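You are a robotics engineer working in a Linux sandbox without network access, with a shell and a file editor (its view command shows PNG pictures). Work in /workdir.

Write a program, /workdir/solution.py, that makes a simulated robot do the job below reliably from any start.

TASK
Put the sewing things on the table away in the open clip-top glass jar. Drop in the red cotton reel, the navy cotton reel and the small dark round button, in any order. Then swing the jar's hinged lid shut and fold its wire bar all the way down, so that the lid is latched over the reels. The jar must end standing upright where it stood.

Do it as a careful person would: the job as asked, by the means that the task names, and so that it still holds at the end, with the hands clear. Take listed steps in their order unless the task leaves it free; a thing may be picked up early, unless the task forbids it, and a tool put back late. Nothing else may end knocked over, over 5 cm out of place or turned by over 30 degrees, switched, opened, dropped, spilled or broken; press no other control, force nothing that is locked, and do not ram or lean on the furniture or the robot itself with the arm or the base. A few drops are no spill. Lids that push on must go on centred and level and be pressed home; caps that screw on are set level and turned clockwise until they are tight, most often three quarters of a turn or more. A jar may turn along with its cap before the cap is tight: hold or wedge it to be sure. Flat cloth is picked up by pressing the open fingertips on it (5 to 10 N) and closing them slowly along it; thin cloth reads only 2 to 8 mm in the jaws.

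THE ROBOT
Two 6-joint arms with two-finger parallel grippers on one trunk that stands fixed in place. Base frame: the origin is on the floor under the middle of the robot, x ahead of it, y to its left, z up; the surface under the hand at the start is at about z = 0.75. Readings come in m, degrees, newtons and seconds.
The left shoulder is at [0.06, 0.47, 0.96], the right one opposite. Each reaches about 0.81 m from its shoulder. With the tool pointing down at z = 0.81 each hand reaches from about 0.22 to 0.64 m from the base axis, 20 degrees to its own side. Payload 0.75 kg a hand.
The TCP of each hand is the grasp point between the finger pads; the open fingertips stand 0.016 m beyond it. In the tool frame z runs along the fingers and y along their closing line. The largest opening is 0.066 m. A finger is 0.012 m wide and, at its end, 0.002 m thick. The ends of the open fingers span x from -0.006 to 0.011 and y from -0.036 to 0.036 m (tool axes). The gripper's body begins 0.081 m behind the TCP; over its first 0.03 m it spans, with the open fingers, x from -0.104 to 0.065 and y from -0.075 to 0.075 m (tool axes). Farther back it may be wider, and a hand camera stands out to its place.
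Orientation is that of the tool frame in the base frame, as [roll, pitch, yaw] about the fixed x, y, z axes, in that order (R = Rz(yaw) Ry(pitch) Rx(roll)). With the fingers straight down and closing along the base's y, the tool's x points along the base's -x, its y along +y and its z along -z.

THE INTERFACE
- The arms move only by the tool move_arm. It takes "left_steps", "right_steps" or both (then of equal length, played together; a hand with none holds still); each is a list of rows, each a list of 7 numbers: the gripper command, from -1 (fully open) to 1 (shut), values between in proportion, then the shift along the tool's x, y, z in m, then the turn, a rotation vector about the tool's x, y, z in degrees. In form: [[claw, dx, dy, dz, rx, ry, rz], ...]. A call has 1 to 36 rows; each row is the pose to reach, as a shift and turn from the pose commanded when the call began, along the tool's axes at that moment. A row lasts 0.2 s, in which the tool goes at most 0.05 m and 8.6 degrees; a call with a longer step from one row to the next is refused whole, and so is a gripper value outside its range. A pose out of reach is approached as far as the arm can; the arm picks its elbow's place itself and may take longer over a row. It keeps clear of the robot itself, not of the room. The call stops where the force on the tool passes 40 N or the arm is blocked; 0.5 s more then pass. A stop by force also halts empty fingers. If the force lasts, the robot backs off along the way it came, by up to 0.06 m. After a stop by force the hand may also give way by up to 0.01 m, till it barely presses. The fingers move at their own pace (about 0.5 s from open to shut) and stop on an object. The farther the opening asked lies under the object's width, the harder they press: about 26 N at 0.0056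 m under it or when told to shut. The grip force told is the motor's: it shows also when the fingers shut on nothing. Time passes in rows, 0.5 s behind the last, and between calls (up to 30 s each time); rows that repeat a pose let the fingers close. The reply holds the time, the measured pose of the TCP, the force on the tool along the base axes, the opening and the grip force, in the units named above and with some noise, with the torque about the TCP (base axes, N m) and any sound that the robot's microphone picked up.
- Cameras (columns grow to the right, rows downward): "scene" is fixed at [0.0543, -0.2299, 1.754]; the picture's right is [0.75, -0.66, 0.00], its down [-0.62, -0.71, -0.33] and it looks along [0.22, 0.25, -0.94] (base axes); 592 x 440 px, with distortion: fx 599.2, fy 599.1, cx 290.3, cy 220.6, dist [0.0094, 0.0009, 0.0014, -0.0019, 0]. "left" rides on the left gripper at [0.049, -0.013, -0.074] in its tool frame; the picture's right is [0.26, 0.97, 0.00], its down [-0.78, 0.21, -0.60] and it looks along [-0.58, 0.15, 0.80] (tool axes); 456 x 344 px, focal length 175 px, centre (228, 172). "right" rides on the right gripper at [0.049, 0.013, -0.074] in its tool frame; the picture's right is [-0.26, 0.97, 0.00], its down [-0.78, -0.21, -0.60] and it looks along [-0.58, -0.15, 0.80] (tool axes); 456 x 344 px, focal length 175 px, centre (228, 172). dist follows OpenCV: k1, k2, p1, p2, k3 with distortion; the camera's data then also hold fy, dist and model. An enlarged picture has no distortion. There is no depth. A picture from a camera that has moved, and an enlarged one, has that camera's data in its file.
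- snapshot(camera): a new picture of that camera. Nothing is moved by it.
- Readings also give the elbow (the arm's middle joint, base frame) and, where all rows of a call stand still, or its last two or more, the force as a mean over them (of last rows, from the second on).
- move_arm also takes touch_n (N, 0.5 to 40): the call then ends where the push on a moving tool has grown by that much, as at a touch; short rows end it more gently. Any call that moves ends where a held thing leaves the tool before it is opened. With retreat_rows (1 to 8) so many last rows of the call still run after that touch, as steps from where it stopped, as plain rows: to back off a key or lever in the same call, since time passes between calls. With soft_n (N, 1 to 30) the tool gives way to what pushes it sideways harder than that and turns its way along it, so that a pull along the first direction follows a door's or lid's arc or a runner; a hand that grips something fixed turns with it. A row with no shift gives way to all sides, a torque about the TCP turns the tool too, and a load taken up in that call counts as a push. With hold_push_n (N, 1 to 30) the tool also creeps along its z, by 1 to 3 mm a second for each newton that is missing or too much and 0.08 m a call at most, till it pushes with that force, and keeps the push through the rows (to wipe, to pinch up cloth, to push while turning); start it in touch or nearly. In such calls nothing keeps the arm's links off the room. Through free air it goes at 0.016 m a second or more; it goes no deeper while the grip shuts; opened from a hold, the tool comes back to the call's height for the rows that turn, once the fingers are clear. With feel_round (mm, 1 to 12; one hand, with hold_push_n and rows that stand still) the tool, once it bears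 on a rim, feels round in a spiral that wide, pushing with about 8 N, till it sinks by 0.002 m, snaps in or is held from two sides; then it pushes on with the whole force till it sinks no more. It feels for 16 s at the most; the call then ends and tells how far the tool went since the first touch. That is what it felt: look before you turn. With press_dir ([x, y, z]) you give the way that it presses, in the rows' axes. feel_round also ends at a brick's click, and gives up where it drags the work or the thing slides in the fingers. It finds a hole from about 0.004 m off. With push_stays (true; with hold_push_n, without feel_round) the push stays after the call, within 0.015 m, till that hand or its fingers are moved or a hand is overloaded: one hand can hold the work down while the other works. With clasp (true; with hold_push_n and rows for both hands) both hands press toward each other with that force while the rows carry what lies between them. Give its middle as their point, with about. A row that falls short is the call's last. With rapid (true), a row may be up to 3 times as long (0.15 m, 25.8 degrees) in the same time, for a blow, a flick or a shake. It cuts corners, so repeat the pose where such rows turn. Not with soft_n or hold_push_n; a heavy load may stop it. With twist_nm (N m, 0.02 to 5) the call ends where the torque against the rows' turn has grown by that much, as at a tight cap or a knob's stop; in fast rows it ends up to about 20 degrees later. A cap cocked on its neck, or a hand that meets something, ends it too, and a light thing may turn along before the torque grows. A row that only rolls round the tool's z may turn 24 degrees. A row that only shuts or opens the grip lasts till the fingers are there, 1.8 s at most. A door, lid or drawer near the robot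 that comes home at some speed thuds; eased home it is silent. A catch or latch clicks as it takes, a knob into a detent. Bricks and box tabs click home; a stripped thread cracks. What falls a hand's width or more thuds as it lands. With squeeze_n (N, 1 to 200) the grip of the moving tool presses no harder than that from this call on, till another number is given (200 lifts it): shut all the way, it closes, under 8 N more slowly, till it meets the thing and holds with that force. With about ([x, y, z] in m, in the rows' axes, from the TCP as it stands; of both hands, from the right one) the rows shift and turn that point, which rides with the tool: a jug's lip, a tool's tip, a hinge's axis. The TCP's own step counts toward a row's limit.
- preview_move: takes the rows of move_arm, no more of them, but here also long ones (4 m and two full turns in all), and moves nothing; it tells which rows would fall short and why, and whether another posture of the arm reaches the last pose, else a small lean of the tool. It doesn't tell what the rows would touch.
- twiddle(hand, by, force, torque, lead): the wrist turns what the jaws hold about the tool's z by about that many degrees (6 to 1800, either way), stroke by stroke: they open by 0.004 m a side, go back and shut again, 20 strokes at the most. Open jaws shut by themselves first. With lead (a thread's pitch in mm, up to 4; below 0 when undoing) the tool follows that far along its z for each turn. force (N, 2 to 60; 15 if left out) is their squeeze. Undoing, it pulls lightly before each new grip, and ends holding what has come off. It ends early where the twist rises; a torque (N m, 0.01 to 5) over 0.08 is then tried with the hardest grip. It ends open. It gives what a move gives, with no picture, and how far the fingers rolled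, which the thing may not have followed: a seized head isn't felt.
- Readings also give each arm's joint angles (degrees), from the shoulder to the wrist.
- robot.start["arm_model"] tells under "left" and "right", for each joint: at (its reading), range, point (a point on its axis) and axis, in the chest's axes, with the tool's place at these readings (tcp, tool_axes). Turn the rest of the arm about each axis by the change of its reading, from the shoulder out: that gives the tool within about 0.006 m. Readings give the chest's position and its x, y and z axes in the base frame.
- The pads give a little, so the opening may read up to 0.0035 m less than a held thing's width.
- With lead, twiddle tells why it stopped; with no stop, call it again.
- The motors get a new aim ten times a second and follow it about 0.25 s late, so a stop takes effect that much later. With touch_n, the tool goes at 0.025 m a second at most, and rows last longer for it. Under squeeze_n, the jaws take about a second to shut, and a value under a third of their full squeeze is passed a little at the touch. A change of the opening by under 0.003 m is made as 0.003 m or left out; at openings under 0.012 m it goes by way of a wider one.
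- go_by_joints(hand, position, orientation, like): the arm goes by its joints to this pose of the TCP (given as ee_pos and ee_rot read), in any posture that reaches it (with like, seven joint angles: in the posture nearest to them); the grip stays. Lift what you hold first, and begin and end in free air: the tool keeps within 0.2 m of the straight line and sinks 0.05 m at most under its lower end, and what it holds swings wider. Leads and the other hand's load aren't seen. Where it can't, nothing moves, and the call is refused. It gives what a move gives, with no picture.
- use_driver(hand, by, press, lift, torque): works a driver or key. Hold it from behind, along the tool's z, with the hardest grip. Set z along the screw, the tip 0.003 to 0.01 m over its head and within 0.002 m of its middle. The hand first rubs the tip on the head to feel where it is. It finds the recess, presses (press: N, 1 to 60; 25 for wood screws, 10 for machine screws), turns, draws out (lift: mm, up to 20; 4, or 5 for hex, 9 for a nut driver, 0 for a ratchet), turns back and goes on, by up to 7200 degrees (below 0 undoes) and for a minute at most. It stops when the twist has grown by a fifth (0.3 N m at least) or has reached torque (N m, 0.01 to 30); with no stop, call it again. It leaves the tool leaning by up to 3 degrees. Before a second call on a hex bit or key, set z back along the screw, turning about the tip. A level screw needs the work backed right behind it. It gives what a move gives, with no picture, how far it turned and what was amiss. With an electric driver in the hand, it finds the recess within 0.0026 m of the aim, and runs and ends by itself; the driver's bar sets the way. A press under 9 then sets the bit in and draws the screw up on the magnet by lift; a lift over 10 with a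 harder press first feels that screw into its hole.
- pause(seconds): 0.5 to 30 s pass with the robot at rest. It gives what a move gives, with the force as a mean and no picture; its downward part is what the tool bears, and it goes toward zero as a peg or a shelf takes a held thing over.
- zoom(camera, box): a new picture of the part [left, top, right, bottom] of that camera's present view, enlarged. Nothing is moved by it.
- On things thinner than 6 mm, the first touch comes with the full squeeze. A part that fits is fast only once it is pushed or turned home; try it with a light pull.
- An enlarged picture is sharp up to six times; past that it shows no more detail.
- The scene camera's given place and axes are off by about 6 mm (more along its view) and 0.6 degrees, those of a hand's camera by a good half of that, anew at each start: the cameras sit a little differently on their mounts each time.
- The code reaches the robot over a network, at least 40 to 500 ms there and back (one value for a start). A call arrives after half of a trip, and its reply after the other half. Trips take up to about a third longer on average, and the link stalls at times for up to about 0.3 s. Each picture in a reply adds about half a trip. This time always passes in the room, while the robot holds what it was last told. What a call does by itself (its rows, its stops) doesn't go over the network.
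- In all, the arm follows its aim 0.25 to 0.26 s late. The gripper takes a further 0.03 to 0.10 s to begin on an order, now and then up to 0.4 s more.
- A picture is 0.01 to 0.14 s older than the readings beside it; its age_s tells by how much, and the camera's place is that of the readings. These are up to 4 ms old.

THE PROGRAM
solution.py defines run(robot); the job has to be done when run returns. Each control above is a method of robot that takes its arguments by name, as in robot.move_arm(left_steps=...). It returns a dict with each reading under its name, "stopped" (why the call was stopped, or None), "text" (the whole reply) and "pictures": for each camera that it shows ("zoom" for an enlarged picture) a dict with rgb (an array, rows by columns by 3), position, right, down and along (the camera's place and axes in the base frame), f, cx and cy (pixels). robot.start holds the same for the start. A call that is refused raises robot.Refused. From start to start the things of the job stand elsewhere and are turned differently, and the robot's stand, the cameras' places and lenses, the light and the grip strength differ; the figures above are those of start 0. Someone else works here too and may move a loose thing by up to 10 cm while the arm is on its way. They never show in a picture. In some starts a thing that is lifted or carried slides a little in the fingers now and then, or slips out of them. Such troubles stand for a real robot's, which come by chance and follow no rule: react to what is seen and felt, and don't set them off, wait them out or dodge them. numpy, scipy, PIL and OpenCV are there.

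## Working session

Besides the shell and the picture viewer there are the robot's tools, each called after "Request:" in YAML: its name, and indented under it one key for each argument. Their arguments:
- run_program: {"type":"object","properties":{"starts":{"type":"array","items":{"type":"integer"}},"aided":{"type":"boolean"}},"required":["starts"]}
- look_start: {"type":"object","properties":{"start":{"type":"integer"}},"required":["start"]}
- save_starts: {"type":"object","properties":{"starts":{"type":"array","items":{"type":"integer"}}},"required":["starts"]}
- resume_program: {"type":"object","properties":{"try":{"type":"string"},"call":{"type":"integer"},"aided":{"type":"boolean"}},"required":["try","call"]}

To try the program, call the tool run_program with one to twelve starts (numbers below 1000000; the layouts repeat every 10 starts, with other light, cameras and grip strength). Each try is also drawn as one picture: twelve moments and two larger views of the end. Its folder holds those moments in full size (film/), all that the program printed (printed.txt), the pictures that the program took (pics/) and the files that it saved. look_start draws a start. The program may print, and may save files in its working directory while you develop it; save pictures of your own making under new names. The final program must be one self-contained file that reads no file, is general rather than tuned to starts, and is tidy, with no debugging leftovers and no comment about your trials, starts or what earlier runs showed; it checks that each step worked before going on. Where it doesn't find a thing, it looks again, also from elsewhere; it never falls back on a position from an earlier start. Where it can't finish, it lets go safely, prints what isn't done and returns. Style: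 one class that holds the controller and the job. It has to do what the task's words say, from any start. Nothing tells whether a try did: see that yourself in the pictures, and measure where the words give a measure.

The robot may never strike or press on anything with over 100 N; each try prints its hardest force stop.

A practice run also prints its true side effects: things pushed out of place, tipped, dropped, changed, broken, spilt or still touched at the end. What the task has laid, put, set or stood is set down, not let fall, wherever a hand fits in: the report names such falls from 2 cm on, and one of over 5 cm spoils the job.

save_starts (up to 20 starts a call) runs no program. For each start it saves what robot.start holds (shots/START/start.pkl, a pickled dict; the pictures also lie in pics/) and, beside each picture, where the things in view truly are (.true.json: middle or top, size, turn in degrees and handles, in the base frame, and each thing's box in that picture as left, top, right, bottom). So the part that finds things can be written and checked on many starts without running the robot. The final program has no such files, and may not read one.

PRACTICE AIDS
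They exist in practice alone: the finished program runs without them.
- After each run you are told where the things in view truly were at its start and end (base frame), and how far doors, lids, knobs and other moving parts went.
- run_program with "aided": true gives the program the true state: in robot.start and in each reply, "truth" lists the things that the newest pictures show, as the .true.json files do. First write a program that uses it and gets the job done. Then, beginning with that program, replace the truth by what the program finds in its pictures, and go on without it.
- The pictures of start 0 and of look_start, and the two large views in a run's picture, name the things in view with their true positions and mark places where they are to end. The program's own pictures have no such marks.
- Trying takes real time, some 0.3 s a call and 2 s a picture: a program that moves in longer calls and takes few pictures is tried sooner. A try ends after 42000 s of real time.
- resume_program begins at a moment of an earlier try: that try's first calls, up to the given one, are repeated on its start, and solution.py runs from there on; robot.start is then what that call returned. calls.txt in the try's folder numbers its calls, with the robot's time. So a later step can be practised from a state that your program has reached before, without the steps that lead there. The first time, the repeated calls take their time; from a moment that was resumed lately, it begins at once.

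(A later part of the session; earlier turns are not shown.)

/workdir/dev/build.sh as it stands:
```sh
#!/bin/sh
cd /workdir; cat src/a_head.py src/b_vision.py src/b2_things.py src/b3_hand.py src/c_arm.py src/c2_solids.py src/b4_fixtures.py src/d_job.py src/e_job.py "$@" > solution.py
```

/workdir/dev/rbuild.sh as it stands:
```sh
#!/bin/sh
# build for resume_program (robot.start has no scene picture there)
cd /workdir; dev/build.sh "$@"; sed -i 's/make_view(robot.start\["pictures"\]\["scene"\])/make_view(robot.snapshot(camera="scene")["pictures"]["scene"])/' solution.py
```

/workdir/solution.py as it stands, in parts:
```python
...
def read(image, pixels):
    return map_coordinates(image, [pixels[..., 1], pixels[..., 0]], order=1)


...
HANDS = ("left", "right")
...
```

```bash
cd /workdir && cat src/d_job.py src/e_job.py
```

```text
# ---------------------------------------------------------------- the controller and the job

SPARE_REACH = 0.024                 # nearer to full stretch, the joints' friction reads as a large force
TRAVEL_ROOM = 0.025                 # kept round the hand on its way
WORK_ROOM = 0.003                   # the least that is kept round it where it creeps
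PADDING = 0.002                     # the solids are about so much larger than what they stand for
APPROACH = 0.08                     # length of the straight way in to a grasp or a drop
MOST_STEPS, MOST_SETBACKS = 40, 5   # in all, and of one kind
# The scene picture in four parts, to be enlarged.
QUARTERS = ([0, 0, 298, 224], [294, 0, 592, 224], [0, 216, 298, 440], [294, 216, 592, 440])


def cheapest(plans):
    return min(filter(None, plans), key=lambda plan: plan.cost, default=None)


class Job:
    """Drives both arms: finds the things, drops them into the jar, shuts the lid and folds the bar."""

    def __init__(self, robot):
        self.robot = robot
        self.state = robot.start
        self.gap = dict.fromkeys(HANDS, WIDEST)                 # the opening last asked for
        self.load = dict.fromkeys(HANDS)                        # the thing held, placed in the tool's frame
        self.lead = {hand: np.zeros(6) for hand in HANDS}       # where each joint's command lies within its friction
        self.errors = {hand: np.zeros(9) for hand in HANDS}     # of the six joint readings, and of the arm's place
        self.doubt = {hand: np.diag(ERROR_AT_FIRST ** 2) for hand in HANDS}
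        self.mount = {hand: np.zeros(3) for hand in HANDS}      # from a hand camera's given place to its true one
        self.finger_shots = {hand: [] for hand in HANDS}        # views of the open fingers
        self.scene = make_view(robot.start["pictures"]["scene"])
        self.scene_shift = np.zeros(3)                          # from the scene camera's given place to its true one
        self.cloth = self.pattern = None                        # the map of the table, and where it is patterned
        self.jar = self.jar_view = None                         # the jar's place, and the view it was measured in
        self.lid, self.bar = LID_OPEN, BAR_OPEN
        self.clicked = False                                    # the latch has been heard to take
        self.jar_in_doubt = False                               # a hand's camera has just missed the jar
        self.hold_jar = False                                   # the bar needs one hand to bear on the lid
        self.surveyed, self.fixtures, self.things = False, [], []
        self.misses = []                                        # places where a grasp came to nothing
        self.fallen = None                                      # the thing that last left a hand in the air
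        self.outside = ["reel", "reel", "button"]               # what is still to go into the jar
        self.setbacks = Counter()
        self.done = False

    # ------------------------------------------------------------ moving

    def call(self, control, **arguments):
        """Use one of the robot's controls, and keep its readings."""
        reply = getattr(self.robot, control)(**arguments)
        if "left_ee_pos" in reply:
            self.state = reply
        self.clicked |= "click" in str(reply.get("heard"))
        return reply

    def reading(self, hand):
        """The pose of the TCP as the motors tell it."""
        R = Rotation.from_euler("xyz", self.state[f"{hand}_ee_rot"], degrees=True).as_matrix()
        return np.array(self.state[f"{hand}_ee_pos"]), R

    def joints(self, hand):
        return posture(hand, *self.reading(hand))[0]

    def pose_at(self, hand, joints, errors=None):
        """The true poses of the TCP at these joint readings."""
        errors = self.errors[hand] if errors is None else errors
        p, R = tool_pose(hand, joints + errors[:6])
        return p + errors[6:], R

    def pose(self, hand):
        """The true pose of the TCP, as far as it is known."""
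        return self.pose_at(hand, self.joints(hand))

    def arm(self, hand, p, R):
        """For true poses of the TCP: the joint readings, elbows, wrists, and the reach left to spare."""
        joints, elbow, wrist, spare = posture(hand, p - self.errors[hand][6:], R)
        return joints - self.errors[hand][:6], elbow, wrist, spare

    def move(self, hand, way, step=0.035):
        """Go through these true poses. The joints stick, so each is led by its friction in the way it has to turn."""
        poses = spaced([self.pose(hand), *way], step, 7.0)
        for first in range(0, len(poses), 16):
            joints = self.arm(hand, *map(np.array, zip(self.pose(hand), *poses[first:first + 16])))[0]
            leads = [self.lead[hand]]
            for change in np.diff(joints, axis=0):
                leads.append(leads[-1] + np.minimum(abs(change) / 0.15, 1) * (np.sign(change) * FRICTION - leads[-1]))
            aims = list(zip(*tool_pose(hand, joints + SAG + leads)))
            rows = [[claw_for(self.gap[hand]), *step_between(aims[0], aim)] for aim in spaced(aims, 0.048, 8.4)]
            stopped = self.call("move_arm", **{f"{hand}_steps": rows})["stopped"]
            short = (joints[-1] - self.joints(hand)) * (abs(leads[-1]) < 0.95 * FRICTION)
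            self.lead[hand] = np.clip(-SAG if stopped else leads[-1] + short, -FRICTION, FRICTION)
            if self.load[hand] and self.state[f"{hand}_finger_gap"] < 0.001:
                self.let_go(hand)
                raise RuntimeError(f"the {self.fallen.kind} has slipped out of the fingers")
            if stopped:
                raise RuntimeError(f"the {hand} arm was stopped: {stopped}")

    def creep(self, hand, goal, step=0.02):
        """Go straight to a pose in short calls, each of which makes good what the one before fell short."""
        for pose in spaced([self.pose(hand), goal], step, 6.0):
            self.move(hand, [pose], step=0.008)

    def settle(self, hand, goal, within):
        """Correct the hand till it is so near a pose."""
        for _ in range(3):
            if np.linalg.norm(self.pose(hand)[0] - goal[0]) > within:
                self.move(hand, [goal], step=0.008)

    def press(self, hand, way, most):
        """Go on along a direction in small steps, till the hand is held up by what it touches."""
        start, R = self.pose(hand)
        behind = 0.0
        for _ in range(int(most / 0.002)):
            gone = (self.pose(hand)[0] - start) @ way
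            self.move(hand, [(start + (gone + 0.002) * way, R)])
            behind = max(behind + gone + 0.002 - (self.pose(hand)[0] - start) @ way, 0)
            if behind > 0.003:
                return

    def grip(self, hand, gap):
        """Ask for this opening, and return the one reached."""
        if gap != self.gap[hand]:
            self.gap[hand] = gap
            self.call("move_arm", **{f"{hand}_steps": [[claw_for(gap), 0, 0, 0, 0, 0, 0]]})
        return self.state[f"{hand}_finger_gap"]

    def travel(self, hand, goal):
        """Go to a pose by a way that is clear of everything known, with the other hand out of the way."""
        self.park(OTHER[hand])
        self.follow_route(hand, goal)

    def follow_route(self, hand, goal):
        """Go to a pose by the way with the most room."""
        legs = next(filter(None, (self.route(hand, self.pose(hand), goal, share * TRAVEL_ROOM) for share in (1, 0.7, 0.4))), None)
        if legs is None:
            raise RuntimeError(f"no clear way for the {hand} hand")
        for leg in legs:
            self.move(hand, leg)
        self.settle(hand, goal, 0.006)

    def park(self, hand):
        """The hand goes to its side, out of the scene camera's view."""
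        if np.linalg.norm(self.pose(hand)[0] - rest_pose(hand)[0]) > 0.05:
            self.back_out(hand)
            self.follow_route(hand, rest_pose(hand))

    def back_out(self, hand):
        """If the hand is close to something, leave it along the line with the most room."""
        p, R = self.pose(hand)
        solids = self.surroundings(hand)
        if self.room(hand, p, R, solids) < 0.015:
            ways = unit(lattice([0, 1], [0, 1], [0, 1])[1:] @ [Z, unit((p - self.jar[:3]) * [1, 1, 0]), -R[:, 2]])
            lines = p + ways[:, None] * np.linspace(0.005, 0.06, 12)[:, None]
            Rs = np.broadcast_to(R, (*lines.shape, 3))
            merit = np.minimum(self.room(hand, lines, Rs, solids), 0.02).sum(1) + self.reaches(hand, lines, Rs).mean(1)
            self.creep(hand, (lines[merit.argmax(), -1], R))

    # ------------------------------------------------------------ planning

    def solids(self, without=None, **angles):
        """What a hand must keep clear of; lid and bar may be given other angles, or None to leave them out."""
        jar = [] if self.jar is None else jar_solids(self.jar, **{"lid": self.lid, "bar": self.bar, **angles})
        return [STAND, *self.fixtures, *jar, *(thing_solid(thing) for thing in self.things if thing is not without)]

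    def arm_solids(self, hand, p, R):
        """A gripper at this pose, and its forearm."""
        _, elbow, wrist, _ = self.arm(hand, p, R)
        width = self.gap[hand] / 2 + 0.028
        fingers = [-0.026, -width, -0.076], [0.031, width, 0.016]
        return [box(low, high, p, R) for low, high in [fingers, *GRIPPER_BODY]] + [cylinder(wrist, elbow, 0.04)]

    def surroundings(self, hand):
        """All that a travelling hand must keep clear of, the other arm included."""
        return [*self.solids(), TABLE_TOP, *self.arm_solids(OTHER[hand], *self.pose(OTHER[hand]))]

    def reaches(self, hand, p, R):
        """Which of these poses the arm can take with ease."""
        joints, _, _, spare = self.arm(hand, p, R)
        return (spare > SPARE_REACH) & (joints > JOINT_LOW).all(-1) & (joints < JOINT_HIGH).all(-1)

    def room(self, hand, p, R, solids, gap=None, load=None):
        """At each pose, the least distance from the solids to the gripper, its load and the forearm."""
        load = load or self.load[hand]
        if gap is None:
            gap = 2 * load.radius if load else self.gap[hand]
        _, elbow, wrist, _ = self.arm(hand, p, R)
        forearm = wrist[..., None, :] + np.linspace(0, 1, 8)[:, None] * (elbow - wrist)[..., None, :]
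        rooms = [distance([*solids, TABLE_TOP], placed(BODY_POINTS, p, R)).min(-1),
                 distance(solids, placed(finger_points(gap), p, R)).min(-1), distance(solids, forearm).min(-1) - 0.04]
        if load:
            rooms.append(distance(solids, p + R @ load.place) - np.hypot(load.radius, load.height / 2))
        return np.min(rooms, 0)

    def route(self, hand, start, goal, margin):
        """The shortest clear way by at most two poses between, as legs along which the joints turn evenly."""
        solids = self.surroundings(hand)
        ends = [(p, float(self.room(hand, p, R, solids))) for p, R in (start, goal)]
        if ends[1][1] < 0:
            return None

        def leg(a, b, fine):
            return self.pose_at(hand, np.linspace(a, b, max(2, int(np.ceil(abs(b - a).max() / fine)) + 1)))

        def clear(a, b):
            p, R = leg(a, b, 3.0)
            needed = np.min([np.minimum(margin, room - 0.003 + 0.2 * np.linalg.norm(p - end, axis=1)) for end, room in ends], 0)
            return (self.room(hand, p, R, solids) > needed).all()

        def length(a, b):
            return np.linalg.norm((b - a) * [1.5, 1.5, 1.2, 0.5, 0.6, 0.3], axis=-1)

        def near(p, R):
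            own = self.arm(hand, p, R)[0]
            away = unit((p - shoulder(hand)) * [1, 1, 0])
            back, up, inward, lean = lattice([0, 0.05], [0, 0.04, 0.08, 0.13, 0.19, 0.26], [0, 0.07], [0, 15, 30]).T
            ps = p - np.outer(back, R[:, 2]) + np.outer(up, Z) - np.outer(inward, away)
            Rs = turn(np.cross(away, Z), lean) @ R
            good = self.reaches(hand, ps, Rs) & (self.room(hand, ps, Rs, solids) > margin) & (ps[:, 2] < 1.2)
            return np.array([own] + [q for q in self.arm(hand, ps[good], Rs[good])[0] if length(own, q) > 1])

        first, last = near(*start), near(*goal)
        total = (length(first[0], first) + 15 * (np.arange(len(first)) > 0))[:, None] + length(first[:, None], last) \
            + length(last, last[0]) + 15 * (np.arange(len(last)) > 0)
        leaves = cache(lambda i: i == 0 or clear(first[0], first[i]))
        arrives = cache(lambda j: j == 0 or clear(last[j], last[0]))
        for i, j in zip(*np.unravel_index(np.argsort(total, axis=None), total.shape)):
            if leaves(i) and arrives(j) and clear(first[i], last[j]):
                stops = [first[0], *first[i:i + bool(i)], *last[j:j + bool(j)], last[0]]
                return [list(zip(*leg(a, b, 4.0)))[1:] for a, b in zip(stops, stops[1:])]
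        return None

    def outlook(self, p, R):
        """The share of the hand camera's view that falls on the cloth's known pattern."""
        rays = unit(lattice([-1.6, -1.0, -0.5], [-1.0, -0.5, 0, 0.5, 1.0], [0.7])) @ np.swapaxes(R, -1, -2)
        eye = placed(EYE[None], p, R)
        ground = eye + rays * (eye[..., 2:] - TABLE) / np.maximum(-rays[..., 2:], 1e-3)
        return (read(self.pattern, project(self.cloth, ground)) * (rays[..., 2] < -0.4)).mean(-1)

    def choose(self, hand, p, R, cost, slack):
        """The best of many ways, each a row of places p at one orientation R, as a plan; None if none will do.

        slack tells for some of the ways how much more room they have than they need.
        """
        joints, _, _, spare = self.arm(hand, p, R[:, None])
        cost = (cost + 2.0 * np.maximum(0.6 - self.outlook(p[:, 0], R), 0) + abs(joints[:, 0, 5]) / 400
                + np.maximum(0.05 - spare.min(1), 0) / 0.04 + np.maximum(30 - joints[..., 4].min(1), 0) / 30)
        cost[~self.reaches(hand, p, R[:, None]).all(1)] = np.inf
        order = np.argsort(cost)[:np.isfinite(cost).sum()]
        best = None
        for batch in np.array_split(order, len(order) // 40 + 1):
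            if len(batch) == 0 or (best and cost[batch[0]] > best.cost):
                break
            spare = slack(p[batch], R[batch, None])
            total = np.where(spare > 0, cost[batch] + 6.0 * np.exp(-abs(spare) / 0.004), np.inf)
            if total.min() < (best.cost if best else np.inf):
                i = batch[total.argmin()]
                best = SimpleNamespace(hand=hand, places=p[i], R=R[i], cost=total.min())
        return best

    def plan_grasp(self, hand, thing):
        """The way in to a thing, from above down to its grasp.

        An upright reel may also be taken high up and askew. The flat button may also be come at from the side.
        """
        flat = thing.kind == "button"
        upright = not flat and thing.axis[2] > 0.5
        styles = np.array([[0, 0], [0, 0.010], [15, 0.006], [-15, 0.006], [28, 0.011], [-28, 0.011]][:6 if upright else 1])
        slants = np.vstack([0 * Z, Z, Z + 1.6 * circle(8)])[:10 if flat else 2]
< truncated lines 268-463 >
...ew = view
                    return
        raise RuntimeError("the jar isn't found")

    def sightings(self, top):
        """The things that a levelled view shows lying free on the table, the likeliest first."""
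        screens = [STAND, *self.fixtures, cylinder(*from_jar(self.jar, [TABLE * Z, (TABLE + 0.05) * Z]), JAR_RADIUS)]
        found = [thing for thing in find_things(top)
                 if sight_room(screens, top.p, thing.place) > 0.002 and self.misses_at(thing) < 4]
        return sorted(found, key=lambda thing: 0.1 * self.misses_at(thing) - thing.score)

    def misses_at(self, thing):
        """How often a grasp at this thing's place has come to nothing."""
        return sum(np.linalg.norm(place - thing.place) < 0.008 for place in self.misses)

    def note(self, sightings):
        """Add these to the things known, as far as there are such things still to be found."""
        for thing in sightings:
            if (sum(other.kind == thing.kind for other in self.things) < self.outside.count(thing.kind)
                    and all(np.linalg.norm(other.place - thing.place) > 0.02 for other in self.things)):
                self.things.append(thing)

    def shift_scene(self, shift):
        """Correct the scene camera's place, and the jar's with it."""
        self.scene_shift += shift
        self.jar[:3] += shift

    def survey(self):
        """Correct the scene camera's place, and find what else stands on the table.

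        The jar's known size tells the camera's height. What both arms seem to be off along the table is the camera's error.
        """
        for hand in HANDS:
            self.move(hand, [rest_pose(hand)])
            self.hand_view(hand, self.call("snapshot", camera=hand)["pictures"][hand])
        self.map_table()
        self.measure_jar(rise=0.02)
        ray = from_jar(self.jar, RIM * Z) - self.scene.p
        self.shift_scene(-ray * self.jar[2] / ray[2])
        self.map_table()
        views = [self.cloth]
        for hand in HANDS:
            for pose in overview_poses(hand):
                self.travel(hand, pose)
                views.append(self.look(hand))
        shift = -np.mean([self.errors[hand][6:] for hand in HANDS], 0) * [1, 1, 0]
        self.shift_scene(shift)
        self.errors = {hand: self.errors[hand] + np.r_[np.zeros(6), shift] for hand in HANDS}
        views = [changed(view, p=view.p + shift) for view in views]
        self.fixtures = find_mill(views) + find_dish(views) + find_green_things(views)
        self.surveyed = True

    def review(self):
        """With the hands out of the way, see how everything stands, and whether what fell is in the jar."""
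        for hand in HANDS:
            self.park(hand)
        before = self.jar_view
        self.map_table()
        self.measure_jar()
        seen = self.sightings(self.cloth)
        if self.fallen:
            kind, place = self.fallen.kind, self.fallen.place
            over_mouth = np.linalg.norm(place[:2] - self.jar[:2]) < MOUTH_RADIUS
            off_table = sum(thing.kind == kind for thing in seen) < self.outside.count(kind)
            if sum([over_mouth, off_table, floor_changed(self.jar, before, self.jar_view)]) >= 2:
                self.outside.remove(kind)
            self.fallen = None
        self.things = []
        self.note(seen)

    def search(self):
        """Look round with the hands' cameras, first where the scene camera can't see, till another thing shows."""
        places = lattice(np.arange(0.20, 0.72, 0.02), np.arange(-0.44, 0.45, 0.02), [TABLE + 0.01])
        places = places[distance(self.solids(), places) > 0.008]
        weights = np.where(sight_room(self.solids(), self.cloth.p, places) < 0.015, 20.0, 1.0)
        weights *= np.exp(-np.linalg.norm(places[:, :2] - self.jar[:2], axis=1) / 0.15)
        known = len(self.things)
        for _ in range(20):
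            hand, pose, sees = self.plan_look(places, weights)
            if hand is None or len(self.things) > known:
                return
            self.grip(hand, WIDEST)
            self.travel(hand, pose)
            self.note(self.sightings(levelled([self.look(hand)], slant=1.8)))
            weights[sees] *= 0.1

    # ------------------------------------------------------------ the job

    def fetch(self):
        """Take hold of the thing that is easiest to put away."""
        for _ in range(3):
            plan = self.best_grasp()
            if plan is None and len(self.things) < len(self.outside):
                self.search()
                plan = self.best_grasp()
            if plan is None:
                return self.rake_out()
            try:
                if self.reach_for(plan):
                    return self.pick(plan)
            except RuntimeError:
                self.misses.append(plan.thing.place)
                raise
            self.back_out(plan.hand)

    def rake_out(self):
        """Where no hand fits round the button, push it to a freer place with the shut fingertips."""
        button = next((thing for thing in self.things if thing.kind == "button"), None)
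        plan = button and self.plan_rake(button)
        if plan is None:
            raise RuntimeError("nothing that is still outside is found within reach")
        hand, R = plan.hand, plan.R
        self.misses.append(button.place)
        self.grip(hand, 0.0)
        self.travel(hand, (plan.places[0], R))
        for place in plan.places[1:3]:
            self.look(hand)
            self.creep(hand, (place, R))
        self.settle(hand, (plan.places[2], R), 0.002)
        self.creep(hand, (plan.places[3] + 0.004 * Z, R))
        self.press(hand, -Z, 0.014)
        self.creep(hand, (self.pose(hand)[0] + 0.002 * Z, R))
        self.creep(hand, (self.pose(hand)[0] + plan.places[-1] - plan.places[3], R), step=0.008)
        self.creep(hand, (plan.places[0], R))

    def best_grasp(self):
        """The grasp of any known thing by either hand that makes for the easiest way into the jar."""
        plans = []
        for thing, hand in product(self.things, HANDS):
            plan = self.plan_grasp(hand, thing)
            if plan:
                load = changed(thing, place=plan.R.T @ (thing.place - plan.places[-1]))
                drop = self.plan_drop(hand, load)
                plans.append(changed(plan, thing=thing, cost=plan.cost + (drop.cost if drop else 30) + 5 * self.misses_at(thing)))
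        return cheapest(plans)

    def reach_for(self, plan):
        """Go down round a thing, looking at it again on the way. False if it now lies so that it needs another plan."""
        hand, thing, R = plan.hand, plan.thing, plan.R
        place, axis = thing.place, thing.axis
        self.grip(hand, WIDEST if self.room(hand, plan.places[0], R, self.solids(), WIDEST) > TRAVEL_ROOM else opening_for(thing))
        self.travel(hand, (plan.places[0], R))
        for here, there in ((0, 1), (1, 3), (3, 4)):
            seen = spot(self.look(hand), thing)
            if seen:
                thing.place, thing.axis = seen.place, seen.axis
            elif not self.misses_at(thing):
                raise RuntimeError(f"the {thing.kind} isn't where it was seen")
            if np.linalg.norm(thing.place - place) > 0.012 or abs(thing.axis @ axis) < 0.95:
                return False
            places = plan.places + thing.place - place
            self.grip(hand, opening_for(thing))
            self.settle(hand, (places[here], R), 0.003)
            self.creep(hand, (places[there] + 0.004 * (thing.kind == "button") * Z, R))
        return True

    def pick(self, plan):
        """Grip the thing between the fingers, and lift it."""
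        hand, thing = plan.hand, plan.thing
        if thing.kind == "button":
            self.press(hand, -Z, 0.014)
        if abs(self.grip(hand, 0.0) - 2 * thing.radius) > 0.009:
            self.grip(hand, opening_for(thing))
            raise RuntimeError(f"the fingers missed the {thing.kind}")
        p, R = self.pose(hand)
        self.things = [other for other in self.things if other is not thing]
        self.load[hand] = changed(thing, place=R.T @ (thing.place - p), level=thing.place[2], taken_with=R)
        self.creep(hand, (p + 0.01 * Z, R))
        self.creep(hand, (p + plan.places[0] - plan.places[-1], R), step=0.035)

    def let_go(self, hand):
        """Note that the load leaves the hand, here."""
        p, R = self.pose(hand)
        self.fallen, self.load[hand] = changed(self.load[hand], place=p + R @ self.load[hand].place), None

    def deliver(self, hand):
        """Carry the load into the jar's mouth and let it go; if this hand can't get there, leave it to the other."""
        plan = self.plan_drop(hand, self.load[hand])
        if plan is None:
            return self.set_down(hand)
        self.travel(hand, (plan.places[0], plan.R))
        self.check_jar(hand)
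        self.creep(hand, (plan.places[2], plan.R))
        self.look(hand)
        self.creep(hand, (plan.places[-1], plan.R))
        self.let_go(hand)
        self.grip(hand, self.state[f"{hand}_finger_gap"] + 0.012)
        self.creep(hand, (plan.places[0], plan.R), step=0.03)

    def check_jar(self, hand):
        """Look from the hand, and break off if the jar isn't where it was, unless the scene camera has just confirmed it."""
        shown = shows_jar(self.look(hand), self.jar, self.lid, self.bar)
        self.jar_in_doubt = not (shown or self.jar_in_doubt)
        if self.jar_in_doubt:
            raise RuntimeError("the jar isn't where it was seen")

    def set_down(self, hand):
        """Stand the load on a free place of the cloth."""
        load = self.load[hand]
        plan = self.plan_set_down(hand, load)
        if plan is None:
            raise RuntimeError(f"no free place for the {load.kind}")
        self.travel(hand, (plan.places[0], plan.R))
        for height in (0.03, 0.008):
            self.look(hand)
            self.creep(hand, (plan.places[-1] + height * Z, plan.R))
        self.lower(hand)

    def lower(self, hand):
        """Go straight down till the load bears on something, let it go there, and rise."""
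        load = self.load[hand]
        self.press(hand, -Z, self.pose(hand)[0][2] - TABLE + 0.01)
        p, R = self.pose(hand)
        self.load[hand] = None
        self.things.append(changed(load, place=p + R @ load.place))
        self.grip(hand, opening_for(load))
        self.creep(hand, (p + APPROACH * Z, R))

    def line_up(self, plan):
        """Bring the shut fingertips to the second place of a push."""
        hand, R = plan.hand, plan.R
        self.grip(hand, 0.0)
        self.follow_route(hand, (plan.places[0], R))
        self.check_jar(hand)
        self.settle(hand, (plan.places[0], R), 0.003)
        self.creep(hand, (plan.places[1], R))
        self.look(hand)

    def shut_lid(self):
        """Push the lid round its hinge with the shut fingertips, and press it home."""
        plan = cheapest(self.plan_lid(hand, radius) for hand, radius in product(HANDS, (0.075, 0.088)))
        if plan is None:
            raise RuntimeError("no hand can get at the lid")
        hand, R = plan.hand, plan.R
        self.line_up(plan)
        for place in plan.places[2:-2]:
            self.creep(hand, (place, R))
        self.look(hand)
        for place in plan.places[-2:]:
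            self.creep(hand, (place, R), step=0.008)
        self.press(hand, -Z, 0.014)
        self.lid = 0.0
        self.hold_jar = placed(TIP[None], *self.pose(hand))[0, 2] > RIM + LID_THICKNESS + 0.005

    def bear_on_lid(self, plan):
        """Press the lid down and keep pressing, so that the jar can't slide away from the other hand."""
        self.line_up(plan)
        self.creep(plan.hand, (plan.places[-1], plan.R), step=0.008)
        self.call("move_arm", **{f"{plan.hand}_steps": [[claw_for(0.0), 0, 0, 0, 0, 0, 0]] * 8},
                  hold_push_n=10, press_dir=(plan.R.T @ -Z).tolist(), push_stays=True)

    def fold_bar(self):
        """Sweep the bar down, and go on down and inward till the latch clicks."""
        plan = cheapest(map(self.plan_bar, HANDS))
        if plan is None:
            raise RuntimeError("no hand can get at the wire bar")
        hand, R = plan.hand, plan.R
        hold = self.hold_jar and self.plan_hold(plan)
        if hold:
            self.bear_on_lid(hold)
        self.line_up(plan)
        self.settle(hand, (plan.places[1], R), 0.002)
        self.clicked = False
        beyond = plan.places[-1] - np.outer(np.arange(0.0015, 0.008, 0.0015), turn(Z, self.jar[3]) @ X + Z)
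        for place in [*plan.places[2:], *beyond]:
            self.creep(hand, (place, R), step=0.008)
            if self.clicked:
                self.bar = 0.0
                return
        self.hold_jar = True
        raise RuntimeError("the wire bar hasn't clicked home")

    def left_to_do(self):
        left = [f"put the {kind} into the jar" for kind in self.outside]
        if self.lid:
            left.append("shut the lid")
        if self.bar or not self.clicked:
            left.append("fold the wire bar home")
        return left

    def step(self):
        """Do the next thing that the state of the job calls for."""
        carrier = next((hand for hand in HANDS if self.load[hand]), None)
        if not self.surveyed:
            self.survey()
        if not carrier or self.jar_in_doubt:
            self.review()
        if carrier:
            self.deliver(carrier)
        elif self.outside:
            self.fetch()
        elif self.lid:
            self.shut_lid()
        elif self.left_to_do():
            self.fold_bar()
        else:
            self.done = True

    def attempt(self, action, *arguments):
        """Do something, and tell and count what goes wrong in it."""
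        try:
            action(*arguments)
        except (RuntimeError, ValueError, self.robot.Refused) as setback:
            print(f"Setback: {setback}.")
            self.setbacks[str(setback)] += 1

    def run(self):
        """Take step after step, till the job is done or one setback keeps coming back."""
        for hand in HANDS:
            self.hand_view(hand, self.state["pictures"][hand])
        for _ in range(MOST_STEPS):
            self.attempt(self.step)
            if self.done:
                return
            if max(self.setbacks.values(), default=0) == MOST_SETBACKS:
                break
        self.stand_down()
        print("Not done: " + "; ".join(self.left_to_do() or ["the last look at the jar"]) + ".")

    def stand_down(self):
        """Put down what is held, at a free place or else straight below, and take the hands away."""
        for hand, way_down in product(HANDS, (self.set_down, self.lower)):
            if self.load[hand]:
                self.attempt(way_down, hand)
        for hand in HANDS:
            self.attempt(self.park, hand)


def run(robot):
    Job(robot).run()
```

```bash
cd /workdir; sed -n 262,395p src/d_job.py; sed -n 1,75p src/e_job.py
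```

```text
        An upright reel may also be taken high up and askew. The flat button may also be come at from the side.
        """
        flat = thing.kind == "button"
        upright = not flat and thing.axis[2] > 0.5
        styles = np.array([[0, 0], [0, 0.010], [15, 0.006], [-15, 0.006], [28, 0.011], [-28, 0.011]][:6 if upright else 1])
        slants = np.vstack([0 * Z, Z, Z + 1.6 * circle(8)])[:10 if flat else 2]
        yaw, lean, slant, style = lattice(np.arange(0, 360, 7.5), np.arange(-56, 57, 4 if flat else 8),
                                          range(len(slants)), range(len(styles))).T
        slant, (roll, rise) = slants[slant.astype(int)], styles[style.astype(int)].T
        R = pointing(yaw, lean, yaw) @ turn(X, roll)
        backs = APPROACH * np.array([1, 0.65, 0.35, 0.15, 0])
        p = (grasp_place(thing, R) + np.outer(rise, Z))[:, None] + backs[:, None] * unit(slant - R[..., 2])[:, None]
        askew = abs(R[..., 1] @ thing.axis)
        cost = (lean / (18 if flat else 28)) ** 2 + (askew / 0.14) ** 2 + rise / 0.005 + slant ** 2 @ [1, 1, 0.3]
        solids = self.solids(without=thing)
        return self.choose(hand, p, R, np.where(askew < 0.5, cost, np.inf), lambda p, R: (
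            self.room(hand, p, R, solids, opening_for(thing)) - WORK_ROOM - 0.17 * backs).min(1))

    def plan_drop(self, hand, load):
        """The way from above the jar into its mouth, as deep as the hand fits."""
        away = heading(self.jar[:3] - shoulder(hand))
        yaw, lean, aside, level = lattice(np.arange(0, 360, 15), np.arange(0, 51, 10), [-40, 0, 40],
                                          np.arange(-0.035, 0.03, 0.008)).T
        R = pointing(yaw, lean, away + aside)
        centre = from_jar(self.jar, RIM * Z) + np.outer(level, Z) + 0.012 * R[..., 2] * [1, 1, 0]
        backs = APPROACH * np.array([1, 0.65, 0.35, 0.15, 0])
        p = (centre - R @ load.place)[:, None] + backs[:, None] * unit(Z - R[..., 2])[:, None]
        cost = (lean / 35) ** 2 + (level + 0.035 + 4 * np.maximum(level, 0)) / 0.02
        solids = self.solids()
        return self.choose(hand, p, R, np.where((lean == 0) & (aside != 0), np.inf, cost), lambda p, R: (
            self.room(hand, p, R, solids, 2 * load.radius + 0.008, load) - 2 * WORK_ROOM - 0.14 * backs).min(1))

    def plan_set_down(self, hand, load):
        """The way down to a free place on the cloth within the other hand's reach, with the load level as it was."""
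        x, y, yaw = lattice(np.arange(0.23, 0.56, 0.03), np.arange(-0.30, 0.31, 0.03), np.arange(-180, 180, 15)).T
        places, R = np.c_[x, y, np.full(len(x), load.level)], turn(Z, yaw) @ load.taken_with
        backs = APPROACH * np.array([1, 0.5, 0])
        p = (places - R @ load.place)[:, None] + backs[:, None] * Z
        solids = self.solids()
        far = np.linalg.norm(places - shoulder(OTHER[hand]), axis=1)
        hidden = sight_room(solids, self.cloth.p, places) < 0.03
        cost = ((np.maximum(far - 0.56, 0) + np.maximum(0.11 - distance(solids, places), 0)) / 0.01
                + np.linalg.norm(places - self.pose(hand)[0], axis=1) / 0.1 + 2 * hidden)
        cost[read(self.pattern, project(self.cloth, places)) < 0.95] = np.inf
        return self.choose(hand, p, R, cost, lambda p, R: (self.room(hand, p, R, solids, WIDEST) - 0.015 - 0.1 * backs).min(1))

    def plan_push(self, hand, tips, stages, lean_cost):
        """The way that takes the shut fingertips through these places.

        stages holds for each place the solids to keep clear of, and the room needed.
        lean_cost rates the tool's yaw, its lean and the heading of that, in the jar's frame.
        """
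        yaw, lean, toward = lattice(np.arange(0, 360, 15), np.arange(0, 65, 8), np.arange(0, 360, 15)).T
        R = pointing(yaw + self.jar[3], lean, toward + self.jar[3])
        p = tips - (R @ TIP)[:, None]
        cost = np.where((lean == 0) & (toward != 0), np.inf, lean_cost(np.radians(yaw), lean, np.radians(toward)))

        def slack(p, R):
            spare = np.full(len(p), np.inf)
            for k, (solids, needed) in enumerate(stages):
                if spare.max() > 0:
                    spare = np.minimum(spare, self.room(hand, p[:, k], R[:, 0], solids, 0.0) - needed)
            return spare

        return self.choose(hand, p, R, cost, slack)

    def plan_lid(self, hand, radius):
        """The way down behind the lid, so far from its hinge, and round with it till it is shut."""
        behind = on_lid([radius, 0, LID_THICKNESS + 0.115 - radius], self.lid)
        arc = [on_lid([np.interp(a, [0, 40], [0.060, radius]), 0, LID_THICKNESS + 0.003], a)
               for a in np.linspace(self.lid, 0, 2 + int(self.lid / 12))]
        stages = [(self.solids(), 0.018), (self.solids(), 0.006)] + [(self.solids(lid=None), 0.006)] * len(arc)
        tips = from_jar(self.jar, [behind + 0.045 * Z, behind, *arc])
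        return self.plan_push(hand, tips, stages, lambda yaw, lean, toward: (
            (lean / 40) ** 2 + lean * (1 - np.cos(toward)) / 40 + 0.5 * abs(np.sin(2 * yaw)) + (radius - 0.075) / 0.005))

    def plan_bar(self, hand):
        """The way down onto the bar's end, and round with it till it lies on the jar.

        The broad ends of the fingers lie across the wire and lean inward, so the push goes through the jar's foot.
        """
        first = max(self.bar, 30)
        arc = [on_bar([BAR_LENGTH + np.interp(a, [0, 40], [0.004, 0]), 0, np.interp(a, [0, 40], [0.007, 0.001])], a)
               for a in np.linspace(first, 0, 2 + int(first / 10))]
        off = unit(arc[0] - arc[1] + 0.002 * X)
        stages = [(self.solids(), 0.018), (self.solids(), 0.002)] + [(self.solids(bar=None), -0.003)] * len(arc)
        tips = from_jar(self.jar, [arc[0] + 0.04 * off + 0.02 * (X + Z), arc[0] + 0.015 * off, *arc])
        return self.plan_push(hand, tips, stages, lambda yaw, lean, toward: (
            (lean / 50) ** 2 + np.maximum(32 + lean * np.cos(toward), 0) / 20 + 3 * np.sin(yaw) ** 2))

    def plan_hold(self, push):
        """The way down onto the shut lid for the other hand, clear of the hand that makes this push."""
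        pusher = [solid for place in push.places[[0, 1, -1]] for solid in self.arm_solids(push.hand, place, push.R)]
        tips = from_jar(self.jar, on_lid([JAR_RADIUS - 0.01, 0, LID_THICKNESS], 0) + np.outer([0.05, 0.015, 0.003], Z))
        stages = [(self.solids(), 0.018), (self.solids(), 0.006), (pusher, 0.03)]
        return self.plan_push(OTHER[push.hand], tips, stages, lambda yaw, lean, toward: (lean / 40) ** 2)

    def plan_rake(self, thing):
        """The way in over a flat thing, down behind it, and along the cloth with it to a place where it can be gripped.

        Where no way has the usual room, one that only just fits will do.
        """
        solids = self.solids(without=thing)
        shifts = np.vstack([length * circle(16) for length in (0.04, 0.07)])
        free = distance(solids, thing.place + shifts[:, None] * np.linspace(0.25, 1, 4)[:, None])
        shifts = [shifts[i] for i in np.argsort(-free.mean(1)) if free[i].min() > thing.radius]
        frees = cache(lambda i: any(self.plan_grasp(hand, changed(thing, place=thing.place + shifts[i])) for hand in HANDS))
        for room, (i, shift) in product((WORK_ROOM, -PADDING), enumerate(shifts)):
            behind = thing.place - (thing.radius + 0.012) * unit(shift)
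            way_in = np.outer([0.055, 0.025, 0], unit(shift)) + np.outer([0.04, 0.018, 0.012], Z)
            tips = behind + np.r_[way_in, np.outer([0, 0.5, 1], shift)]
            stages = [(self.solids(), 0.010 + room)] + [(self.solids(), room)] * 3 + [(solids, room)] * 2
            along = np.radians(heading(shift) - self.jar[3])
            plan = distance(solids, behind) > 0.008 and cheapest(self.plan_push(hand, tips, stages, lambda yaw, lean, toward: (
                (lean / 40) ** 2 + lean * np.maximum(np.cos(toward - along), 0) / 15)) for hand in HANDS)
            if plan and frees(i):
                return plan
        return None

    def plan_look(self, places, weights):
        """The hand and pose whose camera sees the most of these weighted places, and which of them it sees."""
        p = lattice(np.arange(0.24, 0.62, 0.07), np.arange(-0.40, 0.41, 0.08), [TABLE + 0.15, TABLE + 0.24])
        solids = self.solids()
        clear = np.array([sight_room(solids, at + 0.07 * Z, places) > 0.008 for at in p])
        best = 0, None, None, None
        for hand, R in product(HANDS, pointing(np.arange(0, 360, 45))):
            Rs = np.broadcast_to(R, (len(p), 3, 3))
            good = self.reaches(hand, p, Rs) & (self.room(hand, p, Rs, solids, WIDEST) > TRAVEL_ROOM)
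            x, y, z = np.moveaxis((places - p[:, None]) @ R - EYE, -1, 0)
            framed = (-0.4 * z < x) & (x < 0.05 * z) & (abs(y) < 0.8 * z) & (x * x + y * y + z * z < 0.38 ** 2)
            sees = clear & framed & good[:, None]
            i = (sees @ weights).argmax()
            best = max(best, (sees[i] @ weights, hand, (p[i], R), sees[i]), key=lambda option: option[0])
        return best[1:]

    # ------------------------------------------------------------ looking

    def zoom(self, box):
        """An enlarged part of the scene picture, as a view."""
        view = make_view(self.call("zoom", camera="scene", box=box)["pictures"]["zoom"])
        return changed(view, p=view.p + self.scene_shift)

    def zoom_on(self, place, half):
        """An enlarged scene picture of what lies within so far of a place."""
        size = self.scene.rgb.shape[1::-1]
        reach = np.array([4 / 3, 1]) * half * self.scene.f / np.linalg.norm(place - self.scene.p)
        middle = np.clip(project(self.scene, place - self.scene_shift), reach, size - reach)
        return self.zoom([int(v) for v in (*(middle - reach), *(middle + reach))])

    def hand_view(self, hand, picture):
        """A hand camera's picture as a view in the tool's frame; the open fingers in it tell how the camera sits."""
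        p, R = self.reading(hand)
        shot = make_view(picture)
        shot = changed(shot, p=R.T @ (shot.p - p), R=R.T @ shot.R)
        gap = self.state[f"{hand}_finger_gap"]
        if gap > WIDEST - 0.001 and len(self.finger_shots[hand]) < 5:
            self.finger_shots[hand].append(shot)
            error, fit = mount_error(self.finger_shots[hand])
            if fit > 0.4:
                self.mount[hand] = error
        return without_fingers(changed(shot, p=shot.p + self.mount[hand]), gap)

    def look(self, hand):
        """A view from the hand's camera; the cloth in it tells where the hand truly is."""
        shot = self.hand_view(hand, self.call("snapshot", camera=hand)["pictures"][hand])
        joints = self.joints(hand)

        def camera(errors):
            p, R = self.pose_at(hand, joints, errors)
            return changed(shot, p=p + R @ shot.p, R=R @ shot.R)

        doubt = self.doubt[hand] + np.diag(ERROR_DRIFT ** 2)
        self.errors[hand], self.doubt[hand] = locate(self.cloth, camera, self.errors[hand], doubt)
        return camera(self.errors[hand])

    def map_table(self):
        """Draw the table as the scene camera sees it."""
        self.cloth = levelled([self.zoom(box) for box in QUARTERS])
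        colourful = np.linalg.norm(lab(self.cloth.rgb)[..., 1:] - 128, axis=2) > 22
        self.pattern = np.minimum(1.5 * cv2.blur(colourful.astype(np.float32), (41, 41)), 1)

    def jar_guesses(self):
        """Where the jar may be: where it was, then by the map, then by the hands' cameras."""
        if self.jar is not None:
            yield self.jar
        yield find_jar(self.cloth, self.lid, self.bar)
        for hand in HANDS:
            for pose in overview_poses(hand):
                self.travel(hand, pose)
                guess = find_jar(levelled([self.look(hand)]), self.lid, self.bar)
                self.park(hand)
                yield guess

    def measure_jar(self, rise=0.0):
        """Measure the jar's place and the angles of its lid and bar in an enlarged scene picture."""
        for guess in self.jar_guesses():
            if guess is not None:
                view = self.zoom_on(from_jar(guess, RIM * Z), 0.115)
                found = fit_jar_state(view, guess, self.lid, self.bar, rise)
                if found:
                    self.jar, self.lid, self.bar = found
                    self.jar_view = view
                    return
        raise RuntimeError("the jar isn't found")

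    def sightings(self, top):
        """The things that a levelled view shows lying free on the table, the likeliest first."""
        screens = [STAND, *self.fixtures, cylinder(*from_jar(self.jar, [TABLE * Z, (TABLE + 0.05) * Z]), JAR_RADIUS)]
        found = [thing for thing in find_things(top)
```

```bash
cd /workdir && cat dev/trace.py; cat dev/e10.py; sed -n 115,140p runs/033_start5444/calls.txt; cat runs/033_start5444/printed.txt
```

```text
import time
np.set_printoptions(precision=4, suppress=True, linewidth=220)
LOG = open('log.txt', 'w')
def log(*a): print(*a, file=LOG, flush=True)
def describe(R):
    z=R[:,2]; return f"[lean {np.degrees(np.arccos(np.clip(-z[2],-1,1))):.0f} to {heading(z):.0f} yaw {heading(-R[:,0]):.0f}]"
_fit_jar_state, _mount_error, _spot, _floor_changed, _fit_jar = fit_jar_state, mount_error, spot, floor_changed, fit_jar
JV = []
def fit_jar(view, fields, guess, *a):
    r = _fit_jar(view, fields, guess, *a); log('   fit_jar', r[0], 'd', ((r[0]-guess)*[1e3,1e3,1e3,1]).round(1), f'support {r[1]:.2f}'); return r
def fit_jar_state(view, guess, *a):
    r = _fit_jar_state(view, guess, *a); log('   JAR', r); JV.append((view, guess, a, r, dict(JOB.truth))); return r
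def mount_error(*a):
    r = _mount_error(*a); log('   mount', (r[0]*1000).round(1), round(r[1],2)); return r
def spot(view, thing):
    r = _spot(view, thing); log('   spot', thing.kind, r and (r.place, ((r.place-thing.place)*1000).round(1), round(r.score, 2))); return r
def floor_changed(*a):
    r = _floor_changed(*a); log('   floor_changed', r); return r
_cm = cloth_matches; NM = []
def cloth_matches(*a):
    r = _cm(*a); NM.append(len(r[0])); return r
_shows_jar = shows_jar
def shows_jar(*a):
    r = _shows_jar(*a); log('   shows_jar', r); return r
class Traced(Job):
    def __init__(s, robot):
        super().__init__(robot); s.truth = {}; s.n = 0; s.notet(robot.start); s.last=''
    def notet(s, rep):
        for t in rep.get('truth') or []: s.truth[t['name']] = t
    def tr(s):
        T = s.truth
        if 'empty preserving jar' not in T: return ''
        j = T['empty preserving jar']
        parts = [f"lid {T['empty preserving jar lid']['now']}", f"bar {T['empty preserving jar clip']['now']}", f"jar {j['centre']} {j['yaw']-90} tilt {j['tilt']}"]
        parts += [f"{n[:3]}{T[n]['centre']}/{T[n].get('tilt','')}" for n in ('red cotton reel','navy cotton reel','coat button','sponge','hand coffee mill') if n in T]
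        new = ' '.join(p for p in parts if p not in s.last).replace(', ',','); s.last = parts; return new
    def call(s, control, **a):
        rep = super().call(control, **a); s.n += 1; s.notet(rep); s.rep = rep
        if control=='move_arm': s.raw.append((a,{k:v for k,v in rep.items() if k not in ('pictures','truth')}))
        return rep
    def extra(s):
        return ' '.join(f'{k.upper()}:{s.rep[k]}' for k in ('heard','stopped') if s.rep.get(k))
    def move(s, hand, way, *a, **k):
        try: return super().move(hand, way, *a, **k)
        finally:
            p, R = s.pose(hand)
            log(f"#{s.n} t{s.state['time_s']:.0f} mv {hand[0]}{len(way)}", way[-1][0], 'err', ((p-way[-1][0])*1000).round(1), round(angle_between(R, way[-1][1]), 1), 'F', round(np.linalg.norm(s.state[hand+'_ft_force'])), 'gap', s.state[hand+'_finger_gap'], s.tr(), s.extra())
    def grip(s, hand, gap):
        n = s.n; r = super().grip(hand, gap)
        if n != s.n: log(f'#{s.n} grip', hand, round(gap,4), '->', r, s.state[hand+'_gripper_force'], s.tr(), s.extra())
        return r
    def look(s, hand):
        p, R = s.pose(hand); old = s.errors[hand]; v = super().look(hand); q, Q = s.pose(hand)
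        log(f'#{s.n} LOOK', hand, 'FAILED' if old is s.errors[hand] else '', 'change', ((q-p)*1000).round(1), round(angle_between(R, Q), 1), 'errors', (s.errors[hand]*([1]*6+[1e3]*3)).round(1), 'matches', NM[-3:], s.tr())
        s.looks.append((s.n, hand, s.rep['pictures'][hand], {k: v for k, v in s.state.items() if k not in ('pictures', 'truth')}, len(s.cloths) - 1, s.jar, s.lid, s.bar))
        s.views.append((s.n, hand, v, s.pose(hand), s.jar, s.lid, s.bar, dict(s.truth))); return v
    views = []; raw = []; maps = []; looks = []; cloths = []
    def map_table(s):
        super().map_table(); s.cloths.append(changed(s.cloth, rgb=cv2.imencode('.png', s.cloth.rgb)[1], seen=np.packbits(s.cloth.seen)))
    def sightings(s, top):
        r = super().sightings(top); log('SEEN', [(t.kind, t.place[:2], round(t.score, 2), *([round(heading(t.axis))] if t.axis[2]<.5 else [])) for t in r], len(s.fixtures), s.outside, s.tr())
        if top is s.cloth: s.maps.append((s.n, changed(top, rgb=cv2.imencode('.jpg', top.rgb, [1, 97])[1], seen=None), dict(s.truth), s.jar))
        return r
    def follow_route(s, hand, goal):
        log('TRAVEL', hand, goal[0], describe(goal[1])); return super().follow_route(hand, goal)
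    def line_up(s, r):
        log('PUSH', r.hand, round(r.cost,1), describe(turn(Z,-s.jar[3])@r.R)); return super().line_up(r)
    def press(s, hand, *a):
        super().press(hand, *a); log('   pressed: tip z', round(placed(TIP[None], *s.pose(hand))[0, 2], 4))
_fm, _fd, _fg = find_mill, find_dish, find_green_things
def _fx(name, f):
    def g(views):
        r = f(views); log('FIXTURES', name, [x.centre.round(3) for x in r[:4]], [(n[:8], t.get('centre')) for n, t in JOB.truth.items() if any(w in n for w in {'mill': ['mill'], 'dish': ['dish', 'bowl'], 'green': ['sponge']}[name])]); return r
    return g
find_mill, find_dish, find_green_things = _fx('mill', _fm), _fx('dish', _fd), _fx('green', _fg)
def _step(name):
    def f(s, *a, **k):
        log('=====', name, f'#{s.n}', *[x for x in a if isinstance(x, str)], *[f'{x.hand} {x.thing.kind} cost {x.cost:.1f}' for x in a if hasattr(x, 'thing')])
        try: return getattr(Job, name)(s, *a, **k)
        except RuntimeError as e:
            log('!!!!!', name, e); raise
        except Exception as e:
            import traceback; log('!!!!! ERROR', name, traceback.format_exc()); raise
    setattr(Traced, name, f)
for _n in ('survey', 'reach_for', 'pick', 'bear_on_lid', 'deliver', 'set_down', 'shut_lid', 'fold_bar', 'search', 'review', 'stand_down', 'rake_out', 'lower'):
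    if hasattr(Job, _n): _step(_n)
def run(robot):
    import pickle
    global JOB
    JOB = job = globals().get('Experiment', Traced)(robot)
    try: job.run()
    except Exception as e:
        import traceback; log('!!!!! CRASH', traceback.format_exc()); print('CRASH', repr(e), traceback.extract_tb(e.__traceback__)[-1][1:3])
    finally:
        job.last = ''; log('END', job.n, 'calls', job.tr())
        pickle.dump(dict(cloth=job.cloth, views=job.views, raw=job.raw, jv=JV, maps=job.maps, looks=job.looks, cloths=job.cloths, shots=job.finger_shots), open('views.pkl', 'wb'))

class Experiment(Traced):
    """first rakes the button into a tight spot"""
    made = False
    def fetch(s):
        if s.made: return super().fetch()
        if not any(t.kind == 'button' for t in s.things): s.search()
        b = next(t for t in s.things if t.kind == 'button'); keep = s.things; s.things = [t for t in s.things if t is not b]
        rng = np.random.default_rng(int(abs(s.state['time_s']) * 1000)); solids = s.solids(); s.made = True
        for _ in range(400):
            d = rng.uniform(.03, .09) * circle(1, rng.uniform(0, 360))[0]; m = changed(b, place=b.place + d)
            free = distance(solids, b.place + d * np.linspace(0, 1, 9)[:, None])
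            if free.min() < .024 or free[-1] > .05 or any(s.plan_grasp(h, m) for h in HANDS): continue
            a = b.place - .026 * unit(d); e = m.place - .016 * unit(d)
            tips = np.array([a + .05 * Z, a + .02 * Z, a + .013 * Z, a, (a + e) / 2, e])
            plan = cheapest(s.plan_push(h, tips, [(solids, .015)] + [(solids + [thing_solid(b)], .003)] * 3 + [(solids, .003)] * 2, lambda y, l, t: (l / 40) ** 2) for h in HANDS)
            if plan: break
        else: log('NO TIGHT SPOT'); return
        log('TIGHT', b.place, m.place, plan.hand, describe(plan.R)); s.things = keep
        s.plan_rake = lambda t: plan
        try: s.rake_out()
        finally: del s.plan_rake
115 221.3 s move_arm
116 221.8 s snapshot
117 224.4 s move_arm
118 225.4 s move_arm
119 226.8 s move_arm
120 228.1 s move_arm
121 228.4 s snapshot
122 230.9 s move_arm
123 235.1 s move_arm
124 238.0 s move_arm
125 238.4 s zoom
126 239.0 s zoom
127 239.5 s zoom
128 240.1 s zoom
129 240.9 s zoom
130 244.4 s move_arm
131 248.5 s move_arm
132 251.5 s move_arm
133 252.0 s snapshot
134 265.7 s move_arm
135 268.7 s move_arm
136 269.1 s zoom
137 269.6 s zoom
138 270.3 s zoom
139 270.8 s zoom
140 271.6 s zoom
Setback: the button isn't where it was seen.
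Setback: nothing that is still outside is found within reach.
Setback: nothing that is still outside is found within reach.
Setback: nothing that is still outside is found within reach.
Setback: nothing that is still outside is found within reach.
Setback: nothing that is still outside is found within reach.
Not done: put the button into the jar; shut the lid; fold the wire bar home.
```

```bash
cd /workdir && cat > dev/e12.py <<'EOF'

class Experiment(Traced):
    """goes on from a moment at which only the button is left"""
    def run(s):
        s.outside = ["button"]
        pics = {h: s.robot.snapshot(camera=h)["pictures"][h] for h in HANDS}
        s.state = dict(s.state, pictures=pics)
        super().run()
EOF
dev/rbuild.sh dev/trace.py dev/e12.py; python -c "import ast;ast.parse(open('solution.py').read())"; grep -n "snapshot(camera=\"scene\")" solution.py
```

```text
784:        self.scene = make_view(robot.snapshot(camera="scene")["pictures"]["scene"])
```

Request:
resume_program:
  try: "runs/033_start5444"
  call: 136
  aided: true

```text
start 5444: the program ran to its end; ended at 647 s after 203 calls; force stops 0; side effects: none; picture: runs/035_start5444/film.png
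truly, at the start (base frame, m): red cotton reel middle [0.213, 0.151, 0.767], turned 43.0 degrees; empty preserving jar middle [0.374, -0.011, 0.82], turned 54.0 degrees; navy cotton reel middle [0.409, -0.224, 0.767], turned 48.0 degrees; coat button middle [0.242, 0.067, 0.752], turned 150.0 degrees; empty preserving jar lid middle [0.31, 0.035, 0.932], turned to 115.0 degrees (shut 0.0, open 115.0); empty preserving jar clip middle [0.431, -0.052, 0.888], turned to 110.0 degrees (shut 0.0, open 110.0); coffee mill crank middle [0.6, 0.157, 0.944], turned to -0.0 degrees (shut 0.0, open 360.0); sponge middle [0.43, 0.3, 0.766]; hand coffee mill middle [0.6, 0.1, 0.833], turned 0.0 degrees; coffee mill drawer middle [0.6, 0.075, 0.792], turned 0.0 degrees
truly, at the end (base frame, m): red cotton reel middle [0.353, 0.007, 0.769], turned -135.0 degrees; empty preserving jar middle [0.37, -0.007, 0.82], turned 55.0 degrees; navy cotton reel middle [0.376, -0.016, 0.772], turned 9.0 degrees; coat button middle [0.373, 0.02, 0.757], turned -1.0 degrees; empty preserving jar lid middle [0.37, -0.007, 0.899], turned to -0.0 degrees (shut 0.0, open 115.0); empty preserving jar clip middle [0.414, -0.038, 0.858], turned to -0.0 degrees (shut 0.0, open 110.0); sponge middle [0.43, 0.3, 0.766]
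truly, parts that move: empty preserving jar lid turns from 0 (shut) to 115 (open) degrees: 115 at the start, -0 to 115 on the way, -0 at the end; empty preserving jar clip turns from 0 (shut) to 110 (open) degrees: 110 at the start, -0 to 110 on the way, -0 at the end; coffee mill crank turns from 0 (shut) to 360 (open) degrees: -0 at the start, -0 to -0 on the way, -0 at the end; nutcracker lever turns from 0 (shut) to 85 (open) degrees: 85 at the start, 85 to 85 on the way, 85 at the end
```

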